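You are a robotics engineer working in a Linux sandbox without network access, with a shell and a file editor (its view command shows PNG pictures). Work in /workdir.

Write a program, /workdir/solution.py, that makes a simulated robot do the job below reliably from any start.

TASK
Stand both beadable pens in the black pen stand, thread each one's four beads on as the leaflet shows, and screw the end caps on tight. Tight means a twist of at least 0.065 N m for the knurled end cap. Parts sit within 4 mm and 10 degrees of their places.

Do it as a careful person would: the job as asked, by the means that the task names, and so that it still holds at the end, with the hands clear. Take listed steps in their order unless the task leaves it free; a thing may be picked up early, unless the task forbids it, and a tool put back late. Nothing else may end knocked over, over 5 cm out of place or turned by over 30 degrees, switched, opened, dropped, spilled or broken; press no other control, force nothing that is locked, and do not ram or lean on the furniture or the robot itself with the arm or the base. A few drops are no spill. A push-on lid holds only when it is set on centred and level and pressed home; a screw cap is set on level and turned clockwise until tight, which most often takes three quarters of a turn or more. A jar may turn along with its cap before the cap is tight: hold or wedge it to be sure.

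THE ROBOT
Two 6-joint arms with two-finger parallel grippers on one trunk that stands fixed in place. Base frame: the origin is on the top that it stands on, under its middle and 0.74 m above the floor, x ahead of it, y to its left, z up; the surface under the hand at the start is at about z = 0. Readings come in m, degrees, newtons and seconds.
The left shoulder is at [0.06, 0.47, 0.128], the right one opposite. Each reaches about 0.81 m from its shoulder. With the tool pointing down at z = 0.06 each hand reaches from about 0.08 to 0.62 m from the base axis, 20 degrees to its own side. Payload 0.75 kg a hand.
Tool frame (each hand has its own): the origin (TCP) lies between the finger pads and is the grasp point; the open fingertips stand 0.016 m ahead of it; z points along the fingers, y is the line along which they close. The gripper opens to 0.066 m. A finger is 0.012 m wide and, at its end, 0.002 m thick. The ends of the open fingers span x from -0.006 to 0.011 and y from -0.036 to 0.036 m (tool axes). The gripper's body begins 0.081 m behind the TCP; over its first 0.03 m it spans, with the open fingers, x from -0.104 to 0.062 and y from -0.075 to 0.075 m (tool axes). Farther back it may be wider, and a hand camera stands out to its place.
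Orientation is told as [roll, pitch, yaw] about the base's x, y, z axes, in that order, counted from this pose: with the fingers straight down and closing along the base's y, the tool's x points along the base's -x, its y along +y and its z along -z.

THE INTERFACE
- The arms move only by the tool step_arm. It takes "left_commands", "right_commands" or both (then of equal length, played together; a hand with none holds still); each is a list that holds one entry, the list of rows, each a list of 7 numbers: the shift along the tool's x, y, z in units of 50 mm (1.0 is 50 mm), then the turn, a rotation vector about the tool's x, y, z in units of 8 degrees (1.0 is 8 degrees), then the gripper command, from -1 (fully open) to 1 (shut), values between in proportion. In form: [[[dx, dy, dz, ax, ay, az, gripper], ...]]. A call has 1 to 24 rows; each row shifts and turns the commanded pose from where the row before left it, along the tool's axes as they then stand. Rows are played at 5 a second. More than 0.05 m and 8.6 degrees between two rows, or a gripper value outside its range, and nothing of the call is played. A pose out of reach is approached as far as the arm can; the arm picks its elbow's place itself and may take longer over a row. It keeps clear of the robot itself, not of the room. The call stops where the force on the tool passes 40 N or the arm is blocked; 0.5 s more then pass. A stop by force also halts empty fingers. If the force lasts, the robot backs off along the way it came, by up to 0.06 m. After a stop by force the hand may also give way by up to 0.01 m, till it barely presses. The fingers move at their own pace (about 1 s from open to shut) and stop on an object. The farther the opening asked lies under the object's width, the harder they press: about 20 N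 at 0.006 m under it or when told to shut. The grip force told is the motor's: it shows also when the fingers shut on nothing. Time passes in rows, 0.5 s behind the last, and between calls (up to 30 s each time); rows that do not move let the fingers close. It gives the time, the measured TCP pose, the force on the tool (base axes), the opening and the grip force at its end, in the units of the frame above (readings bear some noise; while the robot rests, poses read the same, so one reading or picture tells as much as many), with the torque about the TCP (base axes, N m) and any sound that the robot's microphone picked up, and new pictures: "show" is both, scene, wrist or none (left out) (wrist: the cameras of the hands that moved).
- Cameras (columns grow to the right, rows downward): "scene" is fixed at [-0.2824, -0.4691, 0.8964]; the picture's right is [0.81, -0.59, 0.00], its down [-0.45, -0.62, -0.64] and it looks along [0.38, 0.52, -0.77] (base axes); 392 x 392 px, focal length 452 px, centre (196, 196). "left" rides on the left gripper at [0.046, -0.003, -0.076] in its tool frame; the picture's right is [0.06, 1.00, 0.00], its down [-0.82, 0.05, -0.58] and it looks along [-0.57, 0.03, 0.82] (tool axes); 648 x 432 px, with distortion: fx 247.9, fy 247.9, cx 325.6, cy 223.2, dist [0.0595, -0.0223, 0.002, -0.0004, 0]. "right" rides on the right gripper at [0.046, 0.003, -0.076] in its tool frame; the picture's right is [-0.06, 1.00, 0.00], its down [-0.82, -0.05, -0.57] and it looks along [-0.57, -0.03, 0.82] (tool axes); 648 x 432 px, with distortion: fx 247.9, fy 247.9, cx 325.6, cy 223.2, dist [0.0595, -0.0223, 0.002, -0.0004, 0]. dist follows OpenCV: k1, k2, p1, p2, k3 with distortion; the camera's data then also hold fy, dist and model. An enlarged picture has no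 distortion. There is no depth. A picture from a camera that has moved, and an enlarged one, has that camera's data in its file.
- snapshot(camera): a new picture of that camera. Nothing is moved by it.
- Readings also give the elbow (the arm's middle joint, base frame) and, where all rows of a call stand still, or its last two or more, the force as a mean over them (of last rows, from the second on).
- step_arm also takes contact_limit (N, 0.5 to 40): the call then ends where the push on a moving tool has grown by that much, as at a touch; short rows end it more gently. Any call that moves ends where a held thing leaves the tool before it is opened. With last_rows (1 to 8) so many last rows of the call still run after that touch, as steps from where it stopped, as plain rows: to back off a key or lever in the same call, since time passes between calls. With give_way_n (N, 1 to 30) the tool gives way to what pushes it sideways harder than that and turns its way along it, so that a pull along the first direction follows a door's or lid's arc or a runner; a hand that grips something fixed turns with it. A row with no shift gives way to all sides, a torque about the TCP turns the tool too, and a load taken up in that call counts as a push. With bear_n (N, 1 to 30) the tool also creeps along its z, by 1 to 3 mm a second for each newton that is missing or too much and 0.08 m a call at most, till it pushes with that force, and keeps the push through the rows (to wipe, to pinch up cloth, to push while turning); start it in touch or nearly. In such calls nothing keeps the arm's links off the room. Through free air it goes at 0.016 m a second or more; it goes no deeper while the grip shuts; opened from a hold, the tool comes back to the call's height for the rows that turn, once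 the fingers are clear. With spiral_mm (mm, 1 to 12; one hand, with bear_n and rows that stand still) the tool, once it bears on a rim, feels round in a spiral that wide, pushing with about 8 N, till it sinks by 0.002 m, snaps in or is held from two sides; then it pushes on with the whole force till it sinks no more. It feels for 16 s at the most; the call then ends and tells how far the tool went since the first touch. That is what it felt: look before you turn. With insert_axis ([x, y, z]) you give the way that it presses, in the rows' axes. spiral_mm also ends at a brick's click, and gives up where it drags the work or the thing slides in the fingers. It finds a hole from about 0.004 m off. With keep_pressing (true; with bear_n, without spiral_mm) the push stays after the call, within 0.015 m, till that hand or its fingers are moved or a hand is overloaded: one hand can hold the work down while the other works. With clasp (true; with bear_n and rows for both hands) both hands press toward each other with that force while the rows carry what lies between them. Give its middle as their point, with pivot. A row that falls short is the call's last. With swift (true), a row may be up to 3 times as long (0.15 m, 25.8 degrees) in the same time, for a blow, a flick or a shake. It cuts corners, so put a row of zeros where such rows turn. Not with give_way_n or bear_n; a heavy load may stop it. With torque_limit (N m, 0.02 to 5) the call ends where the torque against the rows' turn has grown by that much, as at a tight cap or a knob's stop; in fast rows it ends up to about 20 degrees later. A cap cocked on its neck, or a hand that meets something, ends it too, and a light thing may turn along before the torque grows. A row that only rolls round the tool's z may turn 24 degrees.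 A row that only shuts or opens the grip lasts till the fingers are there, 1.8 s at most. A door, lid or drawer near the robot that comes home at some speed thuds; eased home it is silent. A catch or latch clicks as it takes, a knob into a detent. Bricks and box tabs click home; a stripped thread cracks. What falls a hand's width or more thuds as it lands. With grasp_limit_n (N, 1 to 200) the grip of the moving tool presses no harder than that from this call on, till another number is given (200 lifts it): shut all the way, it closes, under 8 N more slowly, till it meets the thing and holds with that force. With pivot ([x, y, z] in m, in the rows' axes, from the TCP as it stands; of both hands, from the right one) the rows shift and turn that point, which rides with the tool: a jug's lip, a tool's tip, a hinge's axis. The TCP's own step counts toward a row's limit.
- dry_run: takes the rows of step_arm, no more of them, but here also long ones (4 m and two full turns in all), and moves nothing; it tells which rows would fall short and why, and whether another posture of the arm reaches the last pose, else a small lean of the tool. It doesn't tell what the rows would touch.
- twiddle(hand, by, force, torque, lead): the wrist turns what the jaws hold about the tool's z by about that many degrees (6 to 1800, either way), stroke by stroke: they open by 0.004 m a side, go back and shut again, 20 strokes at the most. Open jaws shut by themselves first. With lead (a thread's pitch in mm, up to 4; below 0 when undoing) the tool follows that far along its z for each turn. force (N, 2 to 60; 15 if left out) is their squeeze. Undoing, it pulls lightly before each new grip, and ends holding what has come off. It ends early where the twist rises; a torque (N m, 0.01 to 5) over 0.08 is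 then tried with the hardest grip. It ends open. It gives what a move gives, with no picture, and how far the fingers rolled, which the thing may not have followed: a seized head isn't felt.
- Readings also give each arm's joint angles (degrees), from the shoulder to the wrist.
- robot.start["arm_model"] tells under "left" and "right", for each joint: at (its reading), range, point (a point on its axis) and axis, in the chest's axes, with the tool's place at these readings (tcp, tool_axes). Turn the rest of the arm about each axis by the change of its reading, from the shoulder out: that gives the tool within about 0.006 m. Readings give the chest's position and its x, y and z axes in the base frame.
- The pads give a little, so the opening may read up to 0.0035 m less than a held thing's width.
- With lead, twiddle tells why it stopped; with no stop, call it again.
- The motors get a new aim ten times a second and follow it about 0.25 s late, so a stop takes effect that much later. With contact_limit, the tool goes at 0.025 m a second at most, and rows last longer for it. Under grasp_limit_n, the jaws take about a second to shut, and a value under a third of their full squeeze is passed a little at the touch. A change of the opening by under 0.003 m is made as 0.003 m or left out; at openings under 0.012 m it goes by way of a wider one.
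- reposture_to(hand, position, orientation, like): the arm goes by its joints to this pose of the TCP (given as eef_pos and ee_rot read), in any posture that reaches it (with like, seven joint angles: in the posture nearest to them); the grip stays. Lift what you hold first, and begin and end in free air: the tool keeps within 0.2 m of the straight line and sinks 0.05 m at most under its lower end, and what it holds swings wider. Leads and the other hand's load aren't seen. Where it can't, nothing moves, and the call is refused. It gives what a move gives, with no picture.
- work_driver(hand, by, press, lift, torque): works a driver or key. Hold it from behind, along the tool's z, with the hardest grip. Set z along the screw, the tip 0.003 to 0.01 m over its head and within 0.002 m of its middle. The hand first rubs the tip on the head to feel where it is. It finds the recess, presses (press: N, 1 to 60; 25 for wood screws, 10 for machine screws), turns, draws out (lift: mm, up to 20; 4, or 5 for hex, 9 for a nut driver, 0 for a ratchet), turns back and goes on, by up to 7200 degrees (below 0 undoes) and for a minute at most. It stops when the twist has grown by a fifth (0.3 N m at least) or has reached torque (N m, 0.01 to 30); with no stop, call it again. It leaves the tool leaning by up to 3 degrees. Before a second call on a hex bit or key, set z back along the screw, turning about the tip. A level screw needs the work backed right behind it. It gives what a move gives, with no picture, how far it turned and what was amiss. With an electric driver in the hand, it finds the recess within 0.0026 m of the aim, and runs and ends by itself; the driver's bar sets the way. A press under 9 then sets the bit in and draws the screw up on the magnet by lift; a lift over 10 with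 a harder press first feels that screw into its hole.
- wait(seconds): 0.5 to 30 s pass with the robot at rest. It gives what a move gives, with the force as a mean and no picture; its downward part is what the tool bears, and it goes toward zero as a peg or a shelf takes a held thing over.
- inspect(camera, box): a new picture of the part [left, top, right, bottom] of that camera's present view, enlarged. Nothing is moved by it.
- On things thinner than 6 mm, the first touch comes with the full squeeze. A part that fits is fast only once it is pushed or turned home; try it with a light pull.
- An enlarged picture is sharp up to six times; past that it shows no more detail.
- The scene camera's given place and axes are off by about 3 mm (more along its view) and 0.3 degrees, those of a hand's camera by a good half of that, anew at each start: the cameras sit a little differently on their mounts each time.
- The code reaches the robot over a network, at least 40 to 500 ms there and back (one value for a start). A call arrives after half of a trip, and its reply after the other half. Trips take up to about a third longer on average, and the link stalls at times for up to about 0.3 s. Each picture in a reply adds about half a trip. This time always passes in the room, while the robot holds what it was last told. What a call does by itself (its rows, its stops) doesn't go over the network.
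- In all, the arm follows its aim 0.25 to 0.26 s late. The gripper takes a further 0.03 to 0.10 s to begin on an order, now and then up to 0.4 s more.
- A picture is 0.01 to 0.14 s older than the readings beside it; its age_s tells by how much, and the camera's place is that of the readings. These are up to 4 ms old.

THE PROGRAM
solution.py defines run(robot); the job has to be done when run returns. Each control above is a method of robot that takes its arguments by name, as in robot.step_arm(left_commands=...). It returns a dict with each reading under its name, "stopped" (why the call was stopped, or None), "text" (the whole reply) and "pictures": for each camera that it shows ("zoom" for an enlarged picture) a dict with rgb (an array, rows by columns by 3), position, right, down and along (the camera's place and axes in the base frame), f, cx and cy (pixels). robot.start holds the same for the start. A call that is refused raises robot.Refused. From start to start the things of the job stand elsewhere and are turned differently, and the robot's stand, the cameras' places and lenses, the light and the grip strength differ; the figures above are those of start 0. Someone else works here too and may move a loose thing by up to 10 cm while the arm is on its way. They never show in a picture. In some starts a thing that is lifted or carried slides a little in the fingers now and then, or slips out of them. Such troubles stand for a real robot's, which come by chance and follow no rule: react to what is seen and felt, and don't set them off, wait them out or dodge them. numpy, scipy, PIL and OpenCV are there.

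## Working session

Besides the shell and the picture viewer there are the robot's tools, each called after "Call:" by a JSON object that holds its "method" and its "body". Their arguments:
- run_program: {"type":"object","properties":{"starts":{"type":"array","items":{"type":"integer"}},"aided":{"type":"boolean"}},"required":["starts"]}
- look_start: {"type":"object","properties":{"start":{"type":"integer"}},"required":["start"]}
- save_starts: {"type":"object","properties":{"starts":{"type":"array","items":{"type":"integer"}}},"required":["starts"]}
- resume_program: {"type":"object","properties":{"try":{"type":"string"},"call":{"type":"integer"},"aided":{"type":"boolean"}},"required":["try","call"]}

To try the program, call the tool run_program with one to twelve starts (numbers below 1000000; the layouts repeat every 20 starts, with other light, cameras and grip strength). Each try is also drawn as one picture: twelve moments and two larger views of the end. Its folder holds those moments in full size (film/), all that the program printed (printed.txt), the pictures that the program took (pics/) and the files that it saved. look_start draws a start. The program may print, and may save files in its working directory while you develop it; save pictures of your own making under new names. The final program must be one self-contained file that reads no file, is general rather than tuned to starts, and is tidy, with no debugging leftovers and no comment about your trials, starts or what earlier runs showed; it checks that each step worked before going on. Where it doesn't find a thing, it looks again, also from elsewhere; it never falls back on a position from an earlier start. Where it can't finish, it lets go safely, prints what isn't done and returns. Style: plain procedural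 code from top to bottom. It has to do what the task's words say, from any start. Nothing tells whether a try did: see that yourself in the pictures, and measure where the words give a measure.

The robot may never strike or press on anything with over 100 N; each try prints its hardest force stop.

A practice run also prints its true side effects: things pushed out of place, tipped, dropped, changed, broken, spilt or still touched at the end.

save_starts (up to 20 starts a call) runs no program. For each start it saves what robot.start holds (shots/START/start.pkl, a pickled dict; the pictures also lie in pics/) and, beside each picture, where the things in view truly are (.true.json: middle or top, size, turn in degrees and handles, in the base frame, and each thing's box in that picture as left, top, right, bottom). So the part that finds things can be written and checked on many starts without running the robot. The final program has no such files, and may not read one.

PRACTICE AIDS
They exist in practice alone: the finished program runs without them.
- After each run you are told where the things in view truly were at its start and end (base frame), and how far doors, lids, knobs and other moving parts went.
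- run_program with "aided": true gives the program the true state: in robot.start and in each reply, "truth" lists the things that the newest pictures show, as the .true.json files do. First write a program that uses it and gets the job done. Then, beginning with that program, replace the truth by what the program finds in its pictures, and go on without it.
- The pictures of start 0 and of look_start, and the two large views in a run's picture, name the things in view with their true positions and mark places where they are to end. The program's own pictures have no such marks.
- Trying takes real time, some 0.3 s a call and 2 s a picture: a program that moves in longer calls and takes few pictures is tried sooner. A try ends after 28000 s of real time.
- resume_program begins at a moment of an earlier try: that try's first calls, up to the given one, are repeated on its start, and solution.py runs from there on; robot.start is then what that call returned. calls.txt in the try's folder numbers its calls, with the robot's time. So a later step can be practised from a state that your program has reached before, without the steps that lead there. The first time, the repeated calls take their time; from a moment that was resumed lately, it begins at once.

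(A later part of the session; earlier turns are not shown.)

```bash
cd /workdir && sed -n 1,420p solution.py
```

```text
import cv2
import numpy as np
from scipy.spatial.transform import Rotation

rad, deg = np.radians, np.degrees
X, Y, Z = np.eye(3)
MM = 0.001

# Geometry. A pose is a pair (position, rotation matrix).

DOWN = np.diag([-1.0, 1.0, -1.0])


def norm(v):
    return np.sqrt(np.square(v).sum(-1))


def unit(v):
    return v / (norm(v)[..., None] + 1e-12)


def turn(vector):
    return cv2.Rodrigues(np.asarray(vector, float))[0]


def turn_of(R):
    return Rotation.from_matrix(R).as_rotvec()


def turn_between(a, b):
    """The least turn that takes direction a to direction b."""
    pivot = np.cross(a, b)
    angle = np.arctan2(norm(pivot), a @ b)
    return turn(unit(pivot if norm(pivot) > 1e-6 else np.cross(a, np.eye(3)[np.abs(a).argmin()])) * angle)


def angle_between(a, b):
    return deg(np.arccos(np.clip(a @ b, -1, 1)))


def compose(a, b):
    return a[0] + a[1] @ b[0], a[1] @ b[1]


def inverse(pose):
    return -pose[1].T @ pose[0], pose[1].T


def shifted(pose, shift):
    return pose[0] + shift, pose[1]


def changed(pose, change):
    return pose[0] + change[:3], turn(change[3:]) @ pose[1]


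def change_between(a, b):
    return np.r_[b[0] - a[0], turn_of(b[1] @ a[1].T)]


def spread(pose, points):
    return pose[0] + points @ pose[1].T


def level_pose(x, y, z, yaw):
    return np.array([x, y, z]), turn(Z * yaw)


def levelled(pose):
    return level_pose(*pose[0][:2], 0, turn_of(pose[1])[2])


def tool_turn(yaw, pitch):
    """The tool's rotation; with both angles at 0 degrees the fingers point down."""
    return turn(Z * rad(yaw)) @ turn(Y * rad(pitch)) @ DOWN


# Arms. Joint angles are the read ones: waist, shoulder, elbow, forearm roll, wrist pitch, wrist roll.

JOINTS = [0, 1, 3, 4, 5, 6]
FLANGE = np.array([[0.0, 0, 1], [0, 1, 0], [-1, 0, 0]])
CRANK = np.arctan(0.2)
SAG = rad([0, 2.15, 2.15, 5.8, 2.7, 0])  # per metre of the hand's lever about the joint
FRICTION = rad([0.25, 0.1, 0.1, 0.04, 0.02, 0.3])
FULL_OPENING = 66 * MM


def new_arm(robot, name):
    """An arm as it is drawn; the calibration later moves its base and sets its offsets."""
    model = robot.start["arm_model"][name]
    points = np.array(model["point"])
    side = -np.sign(model["axis"][0][2])
    signs = np.array([-side, 1, 1, -side, 1, -side])
    drawn = {"base": (points[1] + robot.start["chest position"], np.eye(3)), "offset": np.zeros(6),
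             "lengths": norm(np.diff([*points[1::2], model["tcp"]], axis=0))}
    arm = {**drawn, "drawn": drawn, "name": name, "side": side, "lead": np.zeros((2, 6)), "grip": -1.0, "load": None,
           "parked": False, "errors": np.zeros(15), "greys": [], "shift": 0.05 * np.eye(3, 4),
           "first_camera": camera_of(robot.start["pictures"][name]),
           "limits": np.sort(rad(model["range"])[JOINTS] * signs[:, None])}
    take_readings(arm, robot.start)
    drawn["camera"] = compose(inverse(pose_at(drawn, arm["q"])), arm["first_camera"])
    arm.update(camera=drawn["camera"], mount=drawn["camera"], aim=arm["q"])
    return arm


def links(arm, q):
    """The tool's pose, and for each joint a point on its axis and that axis."""
    (shoulder, base), (upper, lower, hand), q = arm["base"], arm["lengths"], q + arm["offset"]
    waist = base @ turn(Z * q[0])
    elbow = shoulder + waist @ turn(Y * (q[1] + CRANK)) @ Z * upper
    fore = waist @ turn(Y * (q[1] + q[2] - np.pi / 2))
    wrist = elbow + fore[:, 0] * lower
    rolled = fore @ turn(X * q[3])
    R = rolled @ turn(Y * q[4]) @ turn(X * q[5]) @ FLANGE
    axes = np.array([base[:, 2], waist[:, 1], waist[:, 1], fore[:, 0], rolled[:, 1], R[:, 2]])
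    pivots = np.array([shoulder, shoulder, elbow, wrist, wrist, wrist])
    return (wrist + R[:, 2] * hand, R), pivots, axes


def pose_at(arm, q):
    return links(arm, q)[0]


def tool_pose(arm):
    return pose_at(arm, arm["q"])


def joints_for(arm, pose):
    """Joint angles for a pose of the tool; out of reach the elbow comes out straight."""
    p, R = compose(inverse(arm["base"]), pose)
    a, b, hand = arm["lengths"]
    reach = p - R[:, 2] * hand
    d = norm(reach)
    inner = np.arccos(np.clip([(a * a + d * d - b * b) / (2 * a * d), (a * a + b * b - d * d) / (2 * a * b)], -1, 1))
    waist = np.arctan2(reach[1], reach[0])
    shoulder = np.arctan2(norm(reach[:2]), reach[2]) - inner[0] - CRANK
    elbow = np.pi - inner[1] + CRANK
    M = (turn(Z * waist) @ turn(Y * (shoulder + elbow - np.pi / 2))).T @ R @ FLANGE.T
    wrist = np.arctan2(M[1, 0], -M[2, 0]), np.arccos(np.clip(M[0, 0], -1, 1)), np.arctan2(M[0, 1], M[0, 2])
    return np.array([waist, shoulder, elbow, *wrist]) - arm["offset"]


def take_readings(arm, reply):
    name = arm["name"]
    R = Rotation.from_euler("xyz", reply[name + "_ee_rot"], degrees=True).as_matrix() @ DOWN
    arm["q"] = joints_for(arm["drawn"], (np.array(reply[name + "_eef_pos"]), R))
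    arm["width"], arm["reply"] = reply[name + "_grip_width"], reply


def fix_aim(robot, arm):
    """Rows count from the commanded pose, which no reading tells and which a stop changes. This sets it anew, to
    what keeps the arm where it is."""
    name, aim = arm["name"], aim_for(arm, arm["q"], 0)
    p, R = pose_at(arm["drawn"], aim)
    angles = Rotation.from_matrix(R @ DOWN).as_euler("xyz", degrees=True)
    try:
        reply = robot.reposture_to(hand=name, position=p.tolist(), orientation=angles.tolist(),
                                   like=arm["reply"][name + "_joint angles"])
    except robot.Refused:
        return
    take_readings(arm, reply)
    arm["aim"] = aim


def play(robot, arm, aims, **options):
    """Sends the aims as rows; gives why they were stopped, or None."""
    poses = [pose_at(arm["drawn"], q) for q in [arm["aim"], *aims]]
    moves = [compose(inverse(a), b) for a, b in zip(poses, poses[1:])]
    rows = [[*map(float, p / 0.05), *map(float, deg(turn_of(R)) / 8), arm["grip"]] for p, R in moves]
    arm["aim"] = aims[-1]
    for first in range(0, len(rows), 24):
        reply = robot.step_arm(**{arm["name"] + "_commands": [rows[first:first + 24]]}, **options)
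        take_readings(arm, reply)
        if reply["stopped"] or "out of reach" in reply["text"]:
            arm["aim"] = arm["q"]
            fix_aim(robot, arm)
            return reply["stopped"] or "out of reach"
    return None


def steps_between(arm, a, b, stride):
    """Even steps from joint angles a to b, each short enough for one row."""
    count = 1
    while True:
        path = np.linspace(a, b, count + 1)
        poses = [pose_at(arm, q) for q in path]
        changes = np.array([change_between(u, v) for u, v in zip(poses, poses[1:])])
        excess = max(norm(changes[:, :3]).max() / stride, norm(changes[:, 3:]).max() / rad(8))
        if excess <= 1:
            return list(path[1:])
        count = max(count + 1, int(count * excess))


def aim_for(arm, q, way):
    """The aim that brings the joints, each turning its way, to rest at q. It leads by gravity's and friction's toll."""
    (_, R), pivots, axes = links(arm, q)
    sag = SAG * np.cross(axes, pivots[5] + 0.1 * R[:, 2] - pivots)[:, 2]
    return q + sag + arm["lead"][0] + way * (FRICTION + 0.55 * np.abs(sag) + arm["lead"][1])


def drive(robot, arm, stations, stride=0.035):
    """Moves through joint angles and learns from what the joints fell short; gives why it was stopped, or None."""
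    aims = [arm["aim"]]
    for before, q in zip([arm["q"], *stations], stations):
        way = np.sign(q - before) * (np.abs(q - before) > rad(0.05))
        aims += steps_between(arm, aims[-1], aim_for(arm, q, way), stride)
    stopped = play(robot, arm, aims[1:])
    if not stopped and -8 < push_on(arm) < 4:
        short = np.clip(q - arm["q"], -rad(0.5), rad(0.5)) * np.abs(way)
        arm["lead"] = np.clip(arm["lead"] + 0.14 * np.array([short, short * way]), -rad(0.6), rad(0.6))
    return stopped


def push_on(arm):
    """The upward force on the tool."""
    return arm["reply"][arm["name"] + "_force"][2]


def line_between(arm, start, goal):
    change = change_between(start, goal)
    count = int(norm(change[:3]) / 0.025) + 1
    return [joints_for(arm, changed(start, change * (k + 1) / count)) for k in range(count)]


def slide(robot, arm, goal, stride=0.02):
    """Moves the tool to a pose along a straight line."""
    return drive(robot, arm, line_between(arm, tool_pose(arm), goal), stride)


def trim(robot, arm, point, target, within, within_height, tries=10):
    """Brings a point of the tool onto a target near by. Each joint that turns adds its own error, so only the wrist
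    turns and, for the height, the shoulder or the elbow. Gives what is left when it is there or held up."""
    for attempt in range(tries + 1):
        (p, R), pivots, axes = links(arm, arm["q"])
        error = target - (p + R @ point)
        level = bool(abs(error[2]) < within_height)
        if attempt == tries or (level and norm(error[:2]) < within) or (attempt and push_on(arm) > 5.5):
            return error
        sweeps, options = np.cross(axes, p + R @ point - pivots), []
        for used in [[1, 3, 4], [2, 3, 4]] + [[3, 4]] * level:
            turns = np.zeros(6)
            turns[used] = np.linalg.lstsq(sweeps[used].T, error, rcond=None)[0]
            options.append((norm(turns @ axes) + 5 * norm((turns @ sweeps - error)[:2]) + 0.01 * len(used), turns))
        turns = min(options, key=lambda option: option[0])[1]
        if drive(robot, arm, [arm["q"] + turns / max(1, np.abs(turns).max() / rad(4))], 0.008):
            return target - spread(tool_pose(arm), point)


def set_opening(robot, arm, opening, **options):
    arm["grip"] = float(1 - 2 * opening / FULL_OPENING)
    return play(robot, arm, [arm["aim"]], **options)


# Shapes, given in mm. A shape is a list of convex solids along its own z axis. Each has corners, which give its
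# outline, and faces, whose borders show as edges from the side that sees them run anticlockwise.

def ring(radius, height, sides):
    angles = (np.arange(sides) + 0.5) * 2 * np.pi / sides
    return np.c_[radius * np.cos(angles), radius * np.sin(angles), np.full(sides, height)] * MM


def solid(corners, faces=()):
    normals = [np.cross(face[1] - face[0], face[2] - face[1]) for face in faces]
    borders = [[a, b, normal] for face, normal in zip(faces, normals) for a, b in zip(face, np.roll(face, -1, 0))]
    return {"corners": np.vstack(corners), "borders": np.reshape(borders, (-1, 3, 3))}


def facets(rings):
    return [np.array([low[k - 1], low[k], high[k], high[k - 1]])
            for low, high in zip(rings, rings[1:]) for k in range(len(low))]


def lathe(profile, top=(), bottom=(), sides=32):
    """A turned solid from (radius, height) pairs, with circles of the given radii on its ends."""
    rings = [ring(r, h, sides) for r, h in profile]
    ends = [ring(r, profile[-1][1], sides) for r in top] + [ring(r, profile[0][1], sides)[::-1] for r in bottom]
    return solid(rings, ends + (facets(rings) if sides < 12 else []))


def rectangle(length, width, height, x=0, y=0):
    return (np.array([[1, 1, 0], [-1, 1, 0], [-1, -1, 0], [1, -1, 0]]) * [length, width, 0] / 2 + [x, y, height]) * MM


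def both_sides(finger, opening):
    return [(finger + Y * opening / 2) * [1, side, 1] for side in (-1, 1)]


def lifted(part, height):
    return {"corners": part["corners"] + Z * height, "borders": part["borders"] + np.outer([1, 1, 0], Z * height)}


MAT = [solid([rectangle(175.2, 155.2, 5), rectangle(175.2, 155.2, 6)])]
FACETED = [(5.45, -7), (9, -2.95), (9, 2.95), (5.45, 7)]
SHAPES = {
    "round": [lathe([(9 * np.cos(a), 9 * np.sin(a)) for a in np.linspace(-1.095, 1.095, 13)],
                    (4.5, 3.45), (4.5, 3.45))],
    "faceted": [lathe(FACETED, (3.4,), (3.4,), 8)],
    "spacer": [lathe([(6.5, -4), (7.5, -2.9), (7.5, 2.9), (6.5, 4)], (6.5, 3.45), (6.5, 3.45))],
    "cap": [lathe([(6.7, -7), (7, -6.4), (7, 6.4), (6.7, 7)], (6.7,), (6.7,))],
    "pen": [lathe([(9, 0), (9.5, 0.5), (9.5, 2.5), (9, 3)], (9,), (9,)), lathe([(6, 3), (6, 32.5), (5.5, 33)], (5.7,)),
            lathe([(2, 33), (2, 95), (1, 96)])],
}
KNURLS = np.stack([ring(7, -5.5, 14), ring(7, 5.5, 14), ring(1, 0, 14)], 1)
ROUNDED_CAP = lathe([(6.5, -7), (7, -6.4), (7, 6.4), (6.5, 7)], (6.5,), (6.5,))
KNURLED = [{**ROUNDED_CAP, "borders": np.vstack([ROUNDED_CAP["borders"], KNURLS])}]
PEN_FOOT = [lathe([(1, -40), (1, -34)]), lathe([(1.5, -34), (7.6, -26.5), (7.6, 0)], sides=4)]
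STAND = [solid([rectangle(56, 140, 0), rectangle(56, 140, 48)],
               [rectangle(56, 140, 48), rectangle(11.4, 11.4, 48, 0, 40), rectangle(11.4, 11.4, 48, 0, -40)])]
LEAFLET = [solid([rectangle(0, 420, 0), rectangle(0, 420, 265, 96.5)])]
FINGERTIP = np.array([[x, y, 16] for x in (8, -2) for y in (0, 1.5)] +
                     [[x, y, -14] for x in (15.5, -10.5) for y in (1.4, 7.7)]) * MM
FINGER = np.array([[8, 0, 16], [8, 1.5, 16], [-2, 0, 16], [-2, 1.5, 16], [30, 23, -54], [31, 4, -60],
                   [-26, 4, -69], [-26, 23, -60], [25, 25, -80], [-21, 4, -80]]) * MM


# Pictures. A view is one undistorted picture with the place of its camera.

def camera_of(picture):
    axes = np.stack([picture["right"], picture["down"], picture["along"]], 1)
    return np.array(picture["position"]), Rotation.from_matrix(axes).as_matrix()


def placed(view):
    """Sets the view's camera by its arm's present calibration, and marks what the fingers hide."""
    view["tool"] = pose_at(view["arm"], view["q"])
    view["camera"] = compose(view["tool"], view["arm"]["camera"])
    view["hidden"] = np.zeros(view["rgb"].shape[:2], np.uint8)
    for finger in both_sides(FINGER, view["width"]):
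        blot(view, view["hidden"], spread(view["tool"], finger), 0.6 * MM)
    return view


def view_of(arm, picture):
    """The view of a new picture, whose place also tells where the arm has crept to since its last readings. That place
    is off by a shift that is fixed in base axes, which shows against the readings as the hand turns."""
    drawn, (p, R) = arm["drawn"], camera_of(picture)
    lever = np.eye(3) - R @ arm["first_camera"][1].T
    arm["shift"] = arm["shift"] + lever.T @ np.c_[lever, p - spread(pose_at(drawn, arm["q"]), drawn["camera"][0])]
    p = p - lever @ np.linalg.solve(arm["shift"][:, :3], arm["shift"][:, 3])
    arm["q"] = joints_for(drawn, compose((p, R), inverse(drawn["camera"])))
    return placed({"arm": arm, "q": arm["q"], "width": arm["width"], "rgb": picture["rgb"], "f": picture["f"],
                   "centre": np.array([picture["cx"], picture["cy"]]) - 0.5})


def look(robot, arm, points=None, margin=0.0):
    """A new view from the hand's camera, enlarged to show the points and a margin round them."""
    lens = robot.start["pictures"][arm["name"]]
    size = np.array(lens["rgb"].shape[1::-1])
    corner, box = np.zeros(2), size
    if points is not None:
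        p, R = compose(tool_pose(arm), arm["camera"])
        ahead = (np.atleast_2d(points) - p) @ R
        depths = np.maximum(ahead[:, 2:], 0.02)
        pixels = lens["f"] * ahead[:, :2] / depths + [lens["cx"], lens["cy"]]
        border = lens["f"] * margin * norm(ahead)[:, None] / depths ** 2
        low, high = np.clip((pixels - border).min(0), 0, size), np.clip((pixels + border).max(0), 0, size)
        box = size * np.clip(((high - low) / size).max(), 1 / 6, 1)
        corner = np.clip((low + high - box) / 2, 0, size - box)
    reply = robot.inspect(camera=arm["name"], box=[int(v) for v in (*corner, *(corner + box))])
    return view_of(arm, reply["pictures"]["zoom"])


def past_load(view):
    """The view with what the hand holds marked as hiding."""
    load, hidden = view["arm"]["load"], view["hidden"].copy()
    for part in shape_of(load) if load else []:
        blot(view, hidden, spread(compose(view["tool"], load["in_hand"]), part["corners"]), 1.5 * MM)
    return {**view, "hidden": hidden}


def project(view, points):
    ahead = (points - view["camera"][0]) @ view["camera"][1]
    return view["f"] * ahead[..., :2] / np.maximum(ahead[..., 2:], 5 * MM) + view["centre"]


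def pixels_per_metre(view, point):
    return view["f"] / norm(point - view["camera"][0])


def blot(view, mask, points, margin):
    """Marks where a convex solid, grown by the margin, shows in the picture."""
    outline = cv2.convexHull(np.round(project(view, points)).astype(np.int32))
    cv2.fillConvexPoly(mask, outline, 1)
    cv2.polylines(mask, [outline], True, 1, 1 + min(int(2 * margin * pixels_per_metre(view, points.mean(0))), 300))


def sample(image, pixels):
    pixels = pixels.astype(np.float32)
    return cv2.remap(image, pixels[..., 0], pixels[..., 1], cv2.INTER_LINEAR, borderMode=cv2.BORDER_REPLICATE)


def in_sight(view, pixels):
    hidden = view["hidden"]
    size = np.array(hidden.shape[::-1])
    column, row = np.moveaxis(np.clip(pixels, 0, size - 1).astype(int), -1, 0)
    return ((pixels > 3) & (pixels < size - 4)).all(-1) & (hidden[row, column] == 0)


def along_lines(view, starts, ends, step):
    """Points at even steps in the picture along straight lines, with their pixels and the normals there."""
    ways = project(view, ends) - project(view, starts)
    run = np.r_[0, np.cumsum(np.minimum(norm(ways), 100 * step))]
    marks = np.arange(0.3 * step, run[-1], step)
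    line = np.searchsorted(run, marks) - 1
    points = starts[line] + (ends - starts)[line] * ((marks - run[line]) / np.diff(run)[line])[:, None]
    return points, project(view, points), unit(ways[line, ::-1]) * [1, -1]


def edges_of(view, shape, pose, step):
    """Where the shape's edges should show: points, their pixels and the normals there."""
    eye = (view["camera"][0] - pose[0]) @ pose[1]
    found, nearer = [], []
    for part in sorted(shape, key=lambda part: abs(part["corners"][:, 2].mean() - eye[2])):
        corners, borders = spread(pose, part["corners"]), part["borders"]
        pixels = project(view, corners).astype(np.float32)
        order = cv2.convexHull(pixels, returnPoints=False)[:, 0]
        borders = borders[((eye - borders[:, 0]) * borders[:, 2]).sum(1) > 0]
        outer = along_lines(view, corners[order], corners[np.roll(order, 1)], step)
        inner = along_lines(view, spread(pose, borders[:, 0]), spread(pose, borders[:, 1]), step)
        for edges, keep in ((outer, np.ones(len(outer[0]), bool)), (inner, inside_by(inner[1], pixels[order]) > 1)):
```

```bash
cd /workdir && sed -n 420,900p solution.py
```

```text
        for edges, keep in ((outer, np.ones(len(outer[0]), bool)), (inner, inside_by(inner[1], pixels[order]) > 1)):
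            for outline in nearer:
                keep &= inside_by(edges[1], outline) < -1
            found.append([values[keep] for values in edges])
        nearer.append(pixels[order])
    return [np.vstack(values) for values in zip(*found)]


def inside_by(pixels, outline):
    """How many pixels deep each point lies inside a convex outline."""
    inward = unit(np.roll(outline, -1, 0) - outline)[:, ::-1] * [-1, 1]
    return (pixels @ inward.T - (outline * inward).sum(1)).min(1)


def nearest_edges(image, pixels, normals, reach, grain):
    """For each point, how far along its normal the likeliest edge lies, and how strong that is."""
    places = np.linspace(-reach - grain, reach + grain, 2 * int(np.clip(2 * reach / grain, 4, 40)) + 5)
    line = pixels[:, None] + normals[:, None] * places[:, None]
    across, aside = normals[:, None] * grain, normals[:, None, ::-1] * [1, -1] * grain
    slope = sum(sample(image, line + across + k * aside) - sample(image, line - across + k * aside)
                for k in (-1.5, 0, 1.5))
    drift = sample(image, line + aside) - sample(image, line - aside)
    strength = norm(slope) / 3
    inner = strength[:, 1:-1]
    peaks = (inner >= strength[:, :-2]) & (inner > strength[:, 2:]) & (norm(drift)[:, 1:-1] < inner)
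    best = (peaks * np.sqrt(inner) * np.exp(-0.7 * (places[1:-1] / reach) ** 2)).argmax(1)
    before, top, after = (strength[np.arange(len(best)), best + k] for k in range(3))
    between = 0.5 * (before - after) / np.minimum(before - 2 * top + after, -1e-6)
    return places[best + 1] + np.clip(between, -1, 1) * (places[1] - places[0]), top * peaks.any(1)


def fit(views, shape, guess, doubt, reach):
    """Lays a shape onto the edges in the views. Doubt (m and rad, in base axes) tells how far the guess may be
    off; edges are sought within the reach. Gives the pose, the share of edges found and the information matrix."""
    pose, prior = guess, np.diag(1 / np.square(doubt))
    images = [cv2.GaussianBlur(view["rgb"].astype(np.float32), (0, 0), 0.8) for view in views]
    for shrink in (1, 0.8, 0.6, 0.45, 0.3, 0.2, 0.12, 0.08):
        rows, misses, strengths, widths = [], [], [], []
        for view, image in zip(views, images):
            scale = pixels_per_metre(view, pose[0])
            points, pixels, normals = edges_of(view, shape, pose, 6)
            seen = in_sight(view, pixels)
            points, pixels, normals = points[seen], pixels[seen], normals[seen]
            if len(points) < 8:
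                continue
            width = max(reach * scale * shrink, 2.0)
            miss, strength = nearest_edges(image, pixels, normals, width, max(1.0, width / 12))
            p, R = view["camera"]
            pull = np.c_[normals * view["f"], -((pixels - view["centre"]) * normals).sum(1)] @ R.T
            pull /= ((points - p) @ R[:, 2])[:, None]
            rows.append(np.c_[pull, np.cross(points - pose[0], pull)])
            misses.append(miss)
            strengths.append(strength)
            widths.append(np.full(len(miss), width))
        if not rows:
            return guess, 0.0, prior
        rows, misses, strengths, widths = (np.concatenate(part) for part in (rows, misses, strengths, widths))
        trust = np.clip(strengths / 10 - 0.3, 0, 1) / (0.5 * widths) ** 2
        step = np.zeros(6)
        for _ in range(5):
            weights = trust / (1 + ((misses - rows @ step) / (0.35 * widths)) ** 2) ** 2
            information = rows.T @ (rows * weights[:, None])
            drawing = rows.T @ (weights * misses) - prior @ change_between(guess, pose)
            step = np.linalg.solve(information + prior, drawing)
        pose = changed(pose, step)
    return pose, np.mean((np.abs(misses - rows @ step) < 1.2) & (strengths > 5)), information + prior


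# The table seen from above

def table_grid(centre, size, cell, height):
    x, y = (centre[k] + np.arange(-size[k] / 2, size[k] / 2, cell) for k in (0, 1))
    return np.stack([*np.meshgrid(x, y), np.full((len(y), len(x)), height)], -1)


def woodiness(view):
    """1 where the picture shows bare wood, 0 where it shows something grey, black or white."""
    warmth = cv2.GaussianBlur(view["rgb"][..., 0].astype(np.float32) - view["rgb"][..., 2], (0, 0), 1)
    return np.clip(warmth / (0.5 * np.percentile(warmth[view["hidden"] == 0], 85) + 1e-6) - 0.4, 0, 1)


def find_rectangle(views, size, height, centre, extent, yaws, open_side=False):
    """The level rectangle of that size that stands out best from the wood round it, and by how much (0 to 1).
    With open_side, its side toward +x is not looked for."""
    cell, band = 2 * MM, 8 * MM
    grid = table_grid(centre, np.add(extent, norm(np.array(size)) + 2 * band), cell, height)
    wood = np.full(grid.shape[:2], -1, np.float32)
    for view in views:
        pixels = project(view, grid)
        wood = np.maximum(wood, np.where(in_sight(view, pixels), sample(woodiness(view), pixels), -1))
    wood = np.where(wood < 0, 0, wood - 0.5).astype(np.float32)
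    half = int((norm(np.array(size)) / 2 + band) / cell)
    patch = table_grid([0, 0], [(2 * half + 0.5) * cell] * 2, cell, 0)
    patch -= patch[half, half]
    best = 0.0, None
    for yaw in yaws:
        local = (patch @ turn(Z * yaw))[..., :2]
        beyond = (np.abs(local) - np.array(size) / 2).max(-1)
        template = np.sign(beyond) * (np.abs(beyond) < band) * ((local[..., 0] < 0) | (not open_side))
        scores = cv2.matchTemplate(wood, template.astype(np.float32), cv2.TM_CCORR) * 2 / np.abs(template).sum()
        _, score, _, (column, row) = cv2.minMaxLoc(scores)
        if score > best[0]:
            best = score, level_pose(*grid[row + half, column + half, :2], 0, yaw)
    return best[1], best[0]


# Small parts seen from near by

PATCH_SCALE, PATCH_HALF, PATCH_PLAY = 3000, 48, 11
AXES = np.array([[np.sin(tilt) * np.cos(way), np.sin(tilt) * np.sin(way), np.cos(tilt)]
                 for tilt in rad(np.arange(0, 91, 6))
                 for way in np.linspace(0, 2 * np.pi, int(60 * np.sin(tilt)) + 1, endpoint=False)])


def edge_ways(image, grain):
    """The way of the edges at each pixel, as a complex number of twice their normal's angle; short where weak."""
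    down, right = np.gradient(20 * np.sqrt(image + 10), axis=(0, 1))
    energy = cv2.GaussianBlur((down ** 2 + right ** 2).mean(-1), (0, 0), 1.2)
    return ((right + 1j * down) ** 2).mean(-1) / (energy + grain)


def patch_of(view, point):
    """The view turned to look straight at the point, at a fixed scale, with the ways of its edges."""
    p, R = view["camera"]
    patch = {"camera": (p, turn_between(R[:, 2], unit(point - p)) @ R), "f": PATCH_SCALE * norm(point - p),
             "centre": PATCH_HALF}
    steps = (np.arange(2 * PATCH_HALF + 1) - PATCH_HALF) / PATCH_SCALE
    pixels = project(view, point + np.stack(np.meshgrid(steps, steps), -1) @ patch["camera"][1][:, :2].T)
    blur = max(0.5, 0.5 * pixels_per_metre(view, point) / PATCH_SCALE)
    patch["rgb"] = sample(cv2.GaussianBlur(view["rgb"].astype(np.float32), (0, 0), blur), pixels)
    patch["seen"] = in_sight(view, pixels)
    ways = edge_ways(patch["rgb"], 4) * patch["seen"]
    patch["ways"] = np.stack([cv2.GaussianBlur(np.float32(part), (0, 0), 0.6) for part in (ways.real, ways.imag)])
    return patch


def seek(views, shape, guesses, reach, doubt):
    """The best fit of a shape near some guesses, each shifted by up to the reach (mm along x, y and z), with the
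    share of its edges that was found."""
    shifts = np.stack(np.meshgrid(*[np.arange(-r, r + 1) * MM for r in reach]), -1).reshape(-1, 3)
    scores = np.zeros((len(guesses), len(shifts))) - 0.3 * norm(shifts) / MM
    for view in views:
        scale = pixels_per_metre(view, guesses[0][0]) * MM
        ways = edge_ways(cv2.GaussianBlur(view["rgb"].astype(np.float32), (0, 0), 0.2 * scale), 36 / scale ** 2)
        ways = (ways * (view["hidden"] == 0)).astype(np.complex64)[..., None].view(np.float32)
        ways = cv2.GaussianBlur(ways, (0, 0), 0.4 * scale)
        for row, guess in zip(scores, guesses):
            points, pixels, normals = edges_of(view, shape, guess, 1.5 * scale)
            moves = project(view, guess[0] + shifts) - project(view, guess[0])
            nearness = norm(guess[0] - view["camera"][0]) / norm(points - view["camera"][0])
            wanted = ((normals @ [1, 1j]) ** 2 * in_sight(view, pixels))[:, None].view(float)
            row += np.einsum("ijk,jk", sample(ways, pixels + moves[:, None] * nearness[:, None]), wanted)
    fits = []
    for k in np.argsort(-scores.max(1))[:3]:
        rough = fit(views, shape, shifted(guesses[k], shifts[scores[k].argmax()]), doubt, 2.5 * MM)[0]
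        fits.append(fit(views, shape, rough, doubt, 1.2 * MM)[:2])
    return max(fits, key=lambda option: option[1])


def match_shape(patch, form, axes, firm=np.zeros(3)):
    """For each axis, how well the form's edges match the patch, and the pose in which they do. Along the firm
    direction it is known to be in the patch's middle."""
    p, R = patch["camera"]
    middle, side = p + R[:, 2] * patch["f"] / PATCH_SCALE, 2 * PATCH_PLAY + 1
    shape = KNURLED if form == "cap" else SHAPES[form]
    windows = np.lib.stride_tricks.sliding_window_view(patch["ways"], (side, side), (1, 2))
    windows = np.moveaxis(windows, 0, 2).reshape(*windows.shape[1:3], 2, -1)
    slants = np.round(deg(np.arccos(np.clip(axes @ R[:, 2], -1, 1))) / 4) * 4
    ways = np.arctan2(axes @ R[:, 1], axes @ R[:, 0])
    shifts = (np.indices((side, side)).reshape(2, -1).T[:, ::-1] - PATCH_PLAY) @ R[:, :2].T / PATCH_SCALE
    astray = 10 * np.maximum(np.abs(shifts @ firm) / MM - 1.2, 0)
    scores, poses = np.full(len(axes), -np.inf), [None] * len(axes)
    for slant in np.unique(slants):
        for spin in (0, 11, 22.5, 34) if form == "faceted" else (0,):
            turned = turn(Y * rad(slant)) @ turn(Z * rad(spin))
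            _, pixels, normals = edges_of(patch, shape, (middle, R @ turned), 3)
            places, normals = (pixels - PATCH_HALF) @ [1, 1j], (normals @ [1, 1j]) ** 2
            for k in np.flatnonzero(slants == slant):
                at = places * np.exp(1j * ways[k]) + (PATCH_HALF - PATCH_PLAY + 0.5) * (1 + 1j)
                row, column = at.imag.astype(int), at.real.astype(int)
                wanted = (normals * np.exp(2j * ways[k])).astype(np.complex64).view(np.float32).reshape(-1, 2)
                match = np.einsum("ij,ijk", wanted, windows[row, column]) - astray
                down, right = divmod(match.argmax(), side)
                score = match.max() - 0.15 * patch["seen"][row + down, column + right].sum()
                if score > scores[k]:
                    scores[k], poses[k] = score, (middle + shifts[match.argmax()], R @ turn(Z * ways[k]) @ turned)
    return scores, poses


# Keeping clear. The arm is a set of balls, and all else a set of rounded boxes.

HAND_BODY = np.array([[x, y, -100, 29] for x in (-8, 6) for y in range(-57, 58, 19)] +
                     [[50, 0, -83, 22], [-42, 0, -120, 29], [-80, 0, -127, 40], [0, 0, -145, 48],
                      [0, 0, -195, 50]]) * MM
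PART_BALLS = np.array([[0, 0, 0, 9]]) * MM
PEN_BALLS = np.array([[0, 0, z, 9.5 if z == 0 else 6] for z in range(-36, 97, 6)]) * MM
PINS = [(-60, -52), (-60, 0), (-60, 52), (-10, -26), (-10, 26)]
LEAFLET_LEAN = rad(20)
TABLE = level_pose(0, 0, 0, 0)


def hand_balls(opening):
    back = np.array([1, 3, 6, 10, 16, 24, 34, 46, 61, 78]) * MM
    r = np.minimum(1.5 * MM + 0.22 * back, 20 * MM) / 2
    across = (-2 * MM - 0.28 * back + r, 3 * MM - 0.02 * back, 8 * MM + 0.26 * back - r)
    fingers = [np.c_[x, side * (opening / 2 + 0.05 * back + r), 16 * MM - back, r + 0.04 * back]
               for x in across for side in (-1, 1)]
    return np.vstack([*fingers, HAND_BODY])


def moved_balls(pose, balls):
    return np.c_[spread(pose, balls[:, :3]), balls[:, 3]]


def laden_balls(arm):
    balls, load = hand_balls(arm["width"]), arm["load"]
    if not load:
        return balls
    return np.vstack([balls, moved_balls(load["in_hand"], PEN_BALLS if load["form"] == "pen" else PART_BALLS)])


def box_on(pose, middle, size, rounding=0.0):
    return spread(pose, np.multiply(middle, MM)), pose[1], np.multiply(size, MM / 2), rounding * MM


def workplace(world):
    return np.mean([board[0] for board in world["boards"].values()], 0)


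def floors(world):
    """The boxes that loose things can lie on."""
    boxes = [box_on(TABLE, [0, 0, -500], [4000, 4000, 1000])]
    boxes += [box_on(board, [0, 0, 0], [180, 160, 12]) for board in world["boards"].values()]
    boxes += [box_on(board, [58, 0, 25], [33, 33, 50]) for board in world["boards"].values()]
    return boxes + ([box_on(world["stand"], [0, 0, 24], [56, 140, 48])] if world["stand"] else [])


def fixtures(world):
    """The scene camera's mast, the arms' feet and the leaflet, or the room that the leaflet may take."""
    boxes = [box_on(TABLE, [0, 0, 10], [0, 0, 40], 58),
             box_on((X * 0.02, turn(Y * rad(-18))), [0, 0, 300], [0, 0, 600], 34)]
    for arm in world["arms"]:
        x, y, _ = arm["drawn"]["base"][0]
        boxes += [box_on(level_pose(x, y, 0, yaw), [0, 0, 6], [194, 76, 12]) for yaw in rad([0, 45, 90, 135])]
        boxes += [box_on(level_pose(x, y, 0, 0), [0, 0, 45], [76, 76, 90], 18)]
    if not world["leaflet"]:
        return boxes + [box_on(TABLE, [480, 0, 140], [500, 800, 280])]
    face = compose(world["leaflet"], (np.zeros(3), turn(Y * LEAFLET_LEAN)))
    return boxes + [box_on(face, [0, 0, 142], [0, 430, 284], 6),
                    box_on(world["leaflet"], [150, 0, 135], [100, 430, 270])]


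def boxes_of(thing):
    if thing["pose"] is None:
        return []
    if thing["form"] == "pen":
        return [box_on(thing["pose"], [0, 0, 50], [0, 0, 92], 9.5), box_on(thing["pose"], [0, 0, -17], [0, 0, 34], 6)]
    return [box_on(thing["pose"], [0, 0, 0], [0, 0, 0], 9)]


def pins(world):
    return [box_on(board, [x, y, 6], [0, 0, 11], 1.8) for board in world["boards"].values() for x, y in PINS]


def obstacles(world, without=None, arms=()):
    """All that the arms must not touch, the walls included, but for one thing; and the given arms as they stand."""
    boxes = floors(world) + fixtures(world) + pins(world)
    boxes += [(ball[:3], np.eye(3), np.zeros(3), ball[3])
              for arm in arms for ball in arm_balls(arm, arm["q"], hand_balls(arm["width"]))]
    boxes += [box_on(TABLE, [0, side * 1080, 0], [4000, 1000, 4000]) for side in (-1, 1)]
    boxes += [box_on(board, [940, 0, 0], [1000, 4000, 4000]) for board in world["boards"].values()]
    boxes += [box for thing in world["pens"] + world["parts"] if thing is not without for box in boxes_of(thing)]
    return stacked(boxes)


def stacked(boxes):
    return [np.array(values) for values in zip(*boxes)]


def gaps(balls, boxes):
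    """How far each ball is from each box."""
    middles, turns, halves, roundings = boxes
    beyond = np.abs((balls[:, :3] - middles[:, None]) @ turns) - halves[:, None]
    return (norm(np.maximum(beyond, 0)) + np.minimum(beyond.max(-1), 0) - roundings[:, None] - balls[:, 3]).T


def floor_under(world, points):
    height = np.zeros(np.shape(points)[:-1])
    for middle, R, half, _ in floors(world):
        height = np.maximum(height, (middle[2] + half[2]) * (np.abs((points - middle) @ R) < half)[..., :2].all(-1))
    return height


def arm_balls(arm, q, balls):
    """The hand's balls at these joint angles, followed by six for the forearm and the elbow."""
    pose, (_, shoulder, elbow, wrist, _, _), _ = links(arm, q)
    limbs = np.vstack([np.linspace(wrist, elbow, 6)[1:], [0.75 * elbow + 0.25 * shoulder]])
    return np.vstack([moved_balls(pose, balls), np.c_[limbs, np.full(6, 0.045)]])


def clearance(arm, q, balls, boxes):
    """The least gap between the arm at these joint angles and the boxes, or between its hand and its upper arm."""
    balls, shoulder = arm_balls(arm, q, balls), arm["base"][0]
    hand, elbow = balls[:-6], balls[-2, :3]
    upper_arm = np.vstack([np.linspace(shoulder, elbow, 5), [shoulder - Z * 0.07]])
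    from_itself = (norm(hand[:, :3] - upper_arm[:, None]) - hand[:, 3]).min() - 0.09
    return min(gaps(balls, boxes).min(), from_itself)


def strain(arm, q):
    """0 for an easy posture, growing toward the joints' limits, infinite at them."""
    low, high = arm["limits"].T.copy()
    low[2:5], high[3] = rad([22, -80, 22]), rad(80)
    low[0], high[0] = np.sort(rad([-55, 130]) * -arm["side"])
    room = deg(np.minimum(q - low, high - q))
    return np.inf if room.min() < 4 else float(np.square(np.maximum(1 - room / 25, 0)).sum())


def trouble(arm, poses, balls, boxes):
    """How awkward it is to go through poses that end near things; infinite where it can't be done. Brushing something
    is the last resort."""
    joints = [joints_for(arm, pose) for pose in poses]
    worst = max(strain(arm, q) for q in joints)
    if worst == np.inf or np.ptp(joints, axis=0).max() > 2:
        return np.inf
    room = np.array([clearance(arm, q, balls, boxes) for q in joints]) / MM
    brushing = 0 if room.min() > 0.7 else 8 - 3 * room.min() if room.min() > -2.5 else np.inf
    return worst + 2 * max(1 - room[:-1].min() / 7, 0) ** 2 + brushing


def holding(point, target, R):
    """The tool's pose that has a point of the tool at the target."""
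    return target - R @ point, R


# Getting about

def raised(arm, q, height, least_reach=0.2):
    """The posture with the tool lifted to a height, drawn in or put out as far as the reach asks."""
    p, R = pose_at(arm, q)
    if p[2] >= height:
        return q
    behind = arm["base"][0] + R[:, 2] * arm["lengths"][2]
    wrist = np.r_[p[:2], height] - behind
    flat = norm(wrist[:2])
    wrist[:2] *= np.clip(flat, least_reach, np.sqrt(max(0.585 ** 2 - wrist[2] ** 2, 0.04))) / flat
    lifted = joints_for(arm, (behind + wrist, R))
    lifted[5] = q[5] + (lifted[5] - q[5] + np.pi) % (2 * np.pi) - np.pi
    return np.clip(lifted, arm["limits"][:, 0] + rad(4), arm["limits"][:, 1] - rad(4))


def way_between(arm, start, end, advance):
    """The lowest plain way from one posture to another, or else one where two trees of random postures meet; or None.
    advance tells how far the arm gets from one posture toward another."""
    for height in (0, 0.05, 0.08, 0.12, 0.17, 0.22, 0.27, 0.33):
        for reach in (0.2, 0.28):
            way = [start, raised(arm, start, height, reach), raised(arm, end, height, reach), end]
            if all(advance(a, b) is b for a, b in zip(way, way[1:])):
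                return way
    low, high = np.sort([start, end], 0) + rad([[-20, -35, -25, -25, -25, -60], [20, 5, 25, 25, 25, 60]])
    trees, random = ([[start]], [[end]]), np.random.default_rng(0)
    for count in range(300):
        target = random.uniform(low, high)
        if strain(arm, target) == np.inf:
            continue
        for tree in trees[::1 if count % 2 else -1]:
            branch = min(tree, key=lambda branch: norm(branch[-1] - target))
            target = advance(branch[-1], target)
            tree.append(branch + [target])
        if trees[0][-1][-1] is trees[1][-1][-1]:
            way, rest = [start], trees[0][-1][1:] + trees[1][-1][-2::-1]
            while rest:
                k = next((k for k in range(len(rest) - 1, 0, -1) if advance(way[-1], rest[k]) is rest[k]), 0)
                way, rest = way + [rest[k]], rest[k + 1:]
            return way
    return None


def travel(robot, world, arm, goal):
    """Takes the tool to a pose by a way that keeps clear; gives why it was stopped, or None."""
    start, end = arm["q"], joints_for(arm, goal)
    boxes = obstacles(world, arms=[other for other in world["arms"] if other is not arm and not other["parked"]])
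    balls = laden_balls(arm)
    ends = [(q, clearance(arm, q, balls, boxes)) for q in (start, end)]

    def advance(a, b):
        for q in steps_between(arm, a, b, 0.012):
            wanted = min(0.02, *(gap + 0.06 * np.abs(q - at).max() for at, gap in ends))
            if clearance(arm, q, balls, boxes) + slack < wanted:
                return a
            a = q
        return b

    for slack in (3 * MM, 8 * MM, 14 * MM):
        way = way_between(arm, start, end, advance)
        if way:
            break
    else:
        return "no clear way"
    for before, q in zip(way, way[1:]):
        if np.abs(q - before).max() > 1e-6:
            stopped = drive(robot, arm, [q], 0.025 if arm["load"] else 0.04)
            if stopped:
                return stopped
    return None


def park(robot, world, arm):
    if not arm["parked"]:
        arm["parked"] = not travel(robot, world, arm, (arm["base"][0] + [0.2, 0, 0.18], DOWN))


def employ(robot, world, arm):
    """Gets the other arm out of this one's way."""
    for other in world["arms"]:
        if other is not arm:
            park(robot, world, other)
    arm["parked"] = False
    return arm


def nearer_arm(world, point):
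    return min(world["arms"], key=lambda arm: norm(arm["base"][0] - point))


def go_and_face(robot, world, arm, point, distance, dislike):
    """Takes the hand's camera to where it sees a point just over the fingertips, from about that distance.
    dislike rates each direction from the point to the camera, with its joint angles. Tells whether it got there."""
    if not arm["load"] and arm["grip"] > -1:
        set_opening(robot, arm, FULL_OPENING)
    boxes, balls, options = obstacles(world), laden_balls(arm), []
    for farther in (1, 1.2):
        sighted = arm["camera"][0] + unit(Z - X * (0.22 if arm["load"] else 0.36)) * distance * farther
        for pitch in range(-30, 46, 15):
            for yaw in range(-180, 180, 20):
                pose = holding(sighted, point, tool_turn(yaw, pitch))
                q, way = joints_for(arm, pose), unit(spread(pose, arm["camera"][0]) - point)
                options.append((dislike(way, q) + strain(arm, q) + farther + 0.15 * norm(q - arm["q"]), pose, q, way))
    tries = 0
    for cost, pose, q, way in sorted(options, key=lambda option: option[0]):
        sightline = np.c_[point + np.outer(np.arange(0.03, 0.15, 0.01), way), np.full(12, 7 * MM)]
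        if cost < np.inf and tries < 3 and clearance(arm, q, balls, boxes) > 0.015 and gaps(sightline, boxes).min() > 0:
            tries += 1
            if not travel(robot, world, arm, pose):
                return True
    return False


# Calibration. The fingertips tell how each camera sits on its hand, and the boards' mats how far each arm's
# readings are off.

MAT_SIZE = 0.176, 0.156
# How far off these may be: the six joints' readings, the base's place and turn, the camera's turn about the TCP.
ARM_DOUBT = np.r_[rad([0.8, 0.5, 0.8, 2.5, 2.5, 3]), np.array([7, 3, 3]) * MM, rad([0.5, 0.5, 0.001]),
                  rad([0.25, 0.25, 0.001])]


def sight_fingers(arm, views):
    """Sets the camera's place on the hand so that the fingertips show where they are; tells whether they did."""
    hand = np.zeros(3), np.eye(3)
    shape = [solid([tip]) for tip in both_sides(FINGERTIP, arm["width"])]
    views = [{**view, "camera": arm["drawn"]["camera"], "hidden": 0 * view["hidden"]} for view in views]
    pose, share, _ = fit(views, shape, hand, [3 * MM] * 3 + [0.002] * 3, 6 * MM)
    if share > 0.45:
        arm["camera"] = arm["mount"] = compose(inverse(pose), arm["drawn"]["camera"])
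    return share > 0.45


def find_mat(view, centre, extent):
    """The pose of a board whose mat the view shows nearly whole, and the information matrix; or None."""
    guess, score = find_rectangle([view], MAT_SIZE, 6 * MM, centre, extent, rad(np.arange(-30, 31, 3)))
    if score < 0.25:
        return None
    pose, share, information = fit([view], MAT, guess, [0.03] * 3 + [0.1] * 3, 12 * MM)
    whole = in_sight(view, project(view, spread(pose, MAT[0]["corners"]))).sum() >= 6
    return (pose, information) if whole and share > 0.7 else None


def sight_mat(world, view, name, centre, extent):
    """Finds a board's mat in a view and keeps the sighting for the calibration."""
    found = find_mat(view, centre, extent)
```

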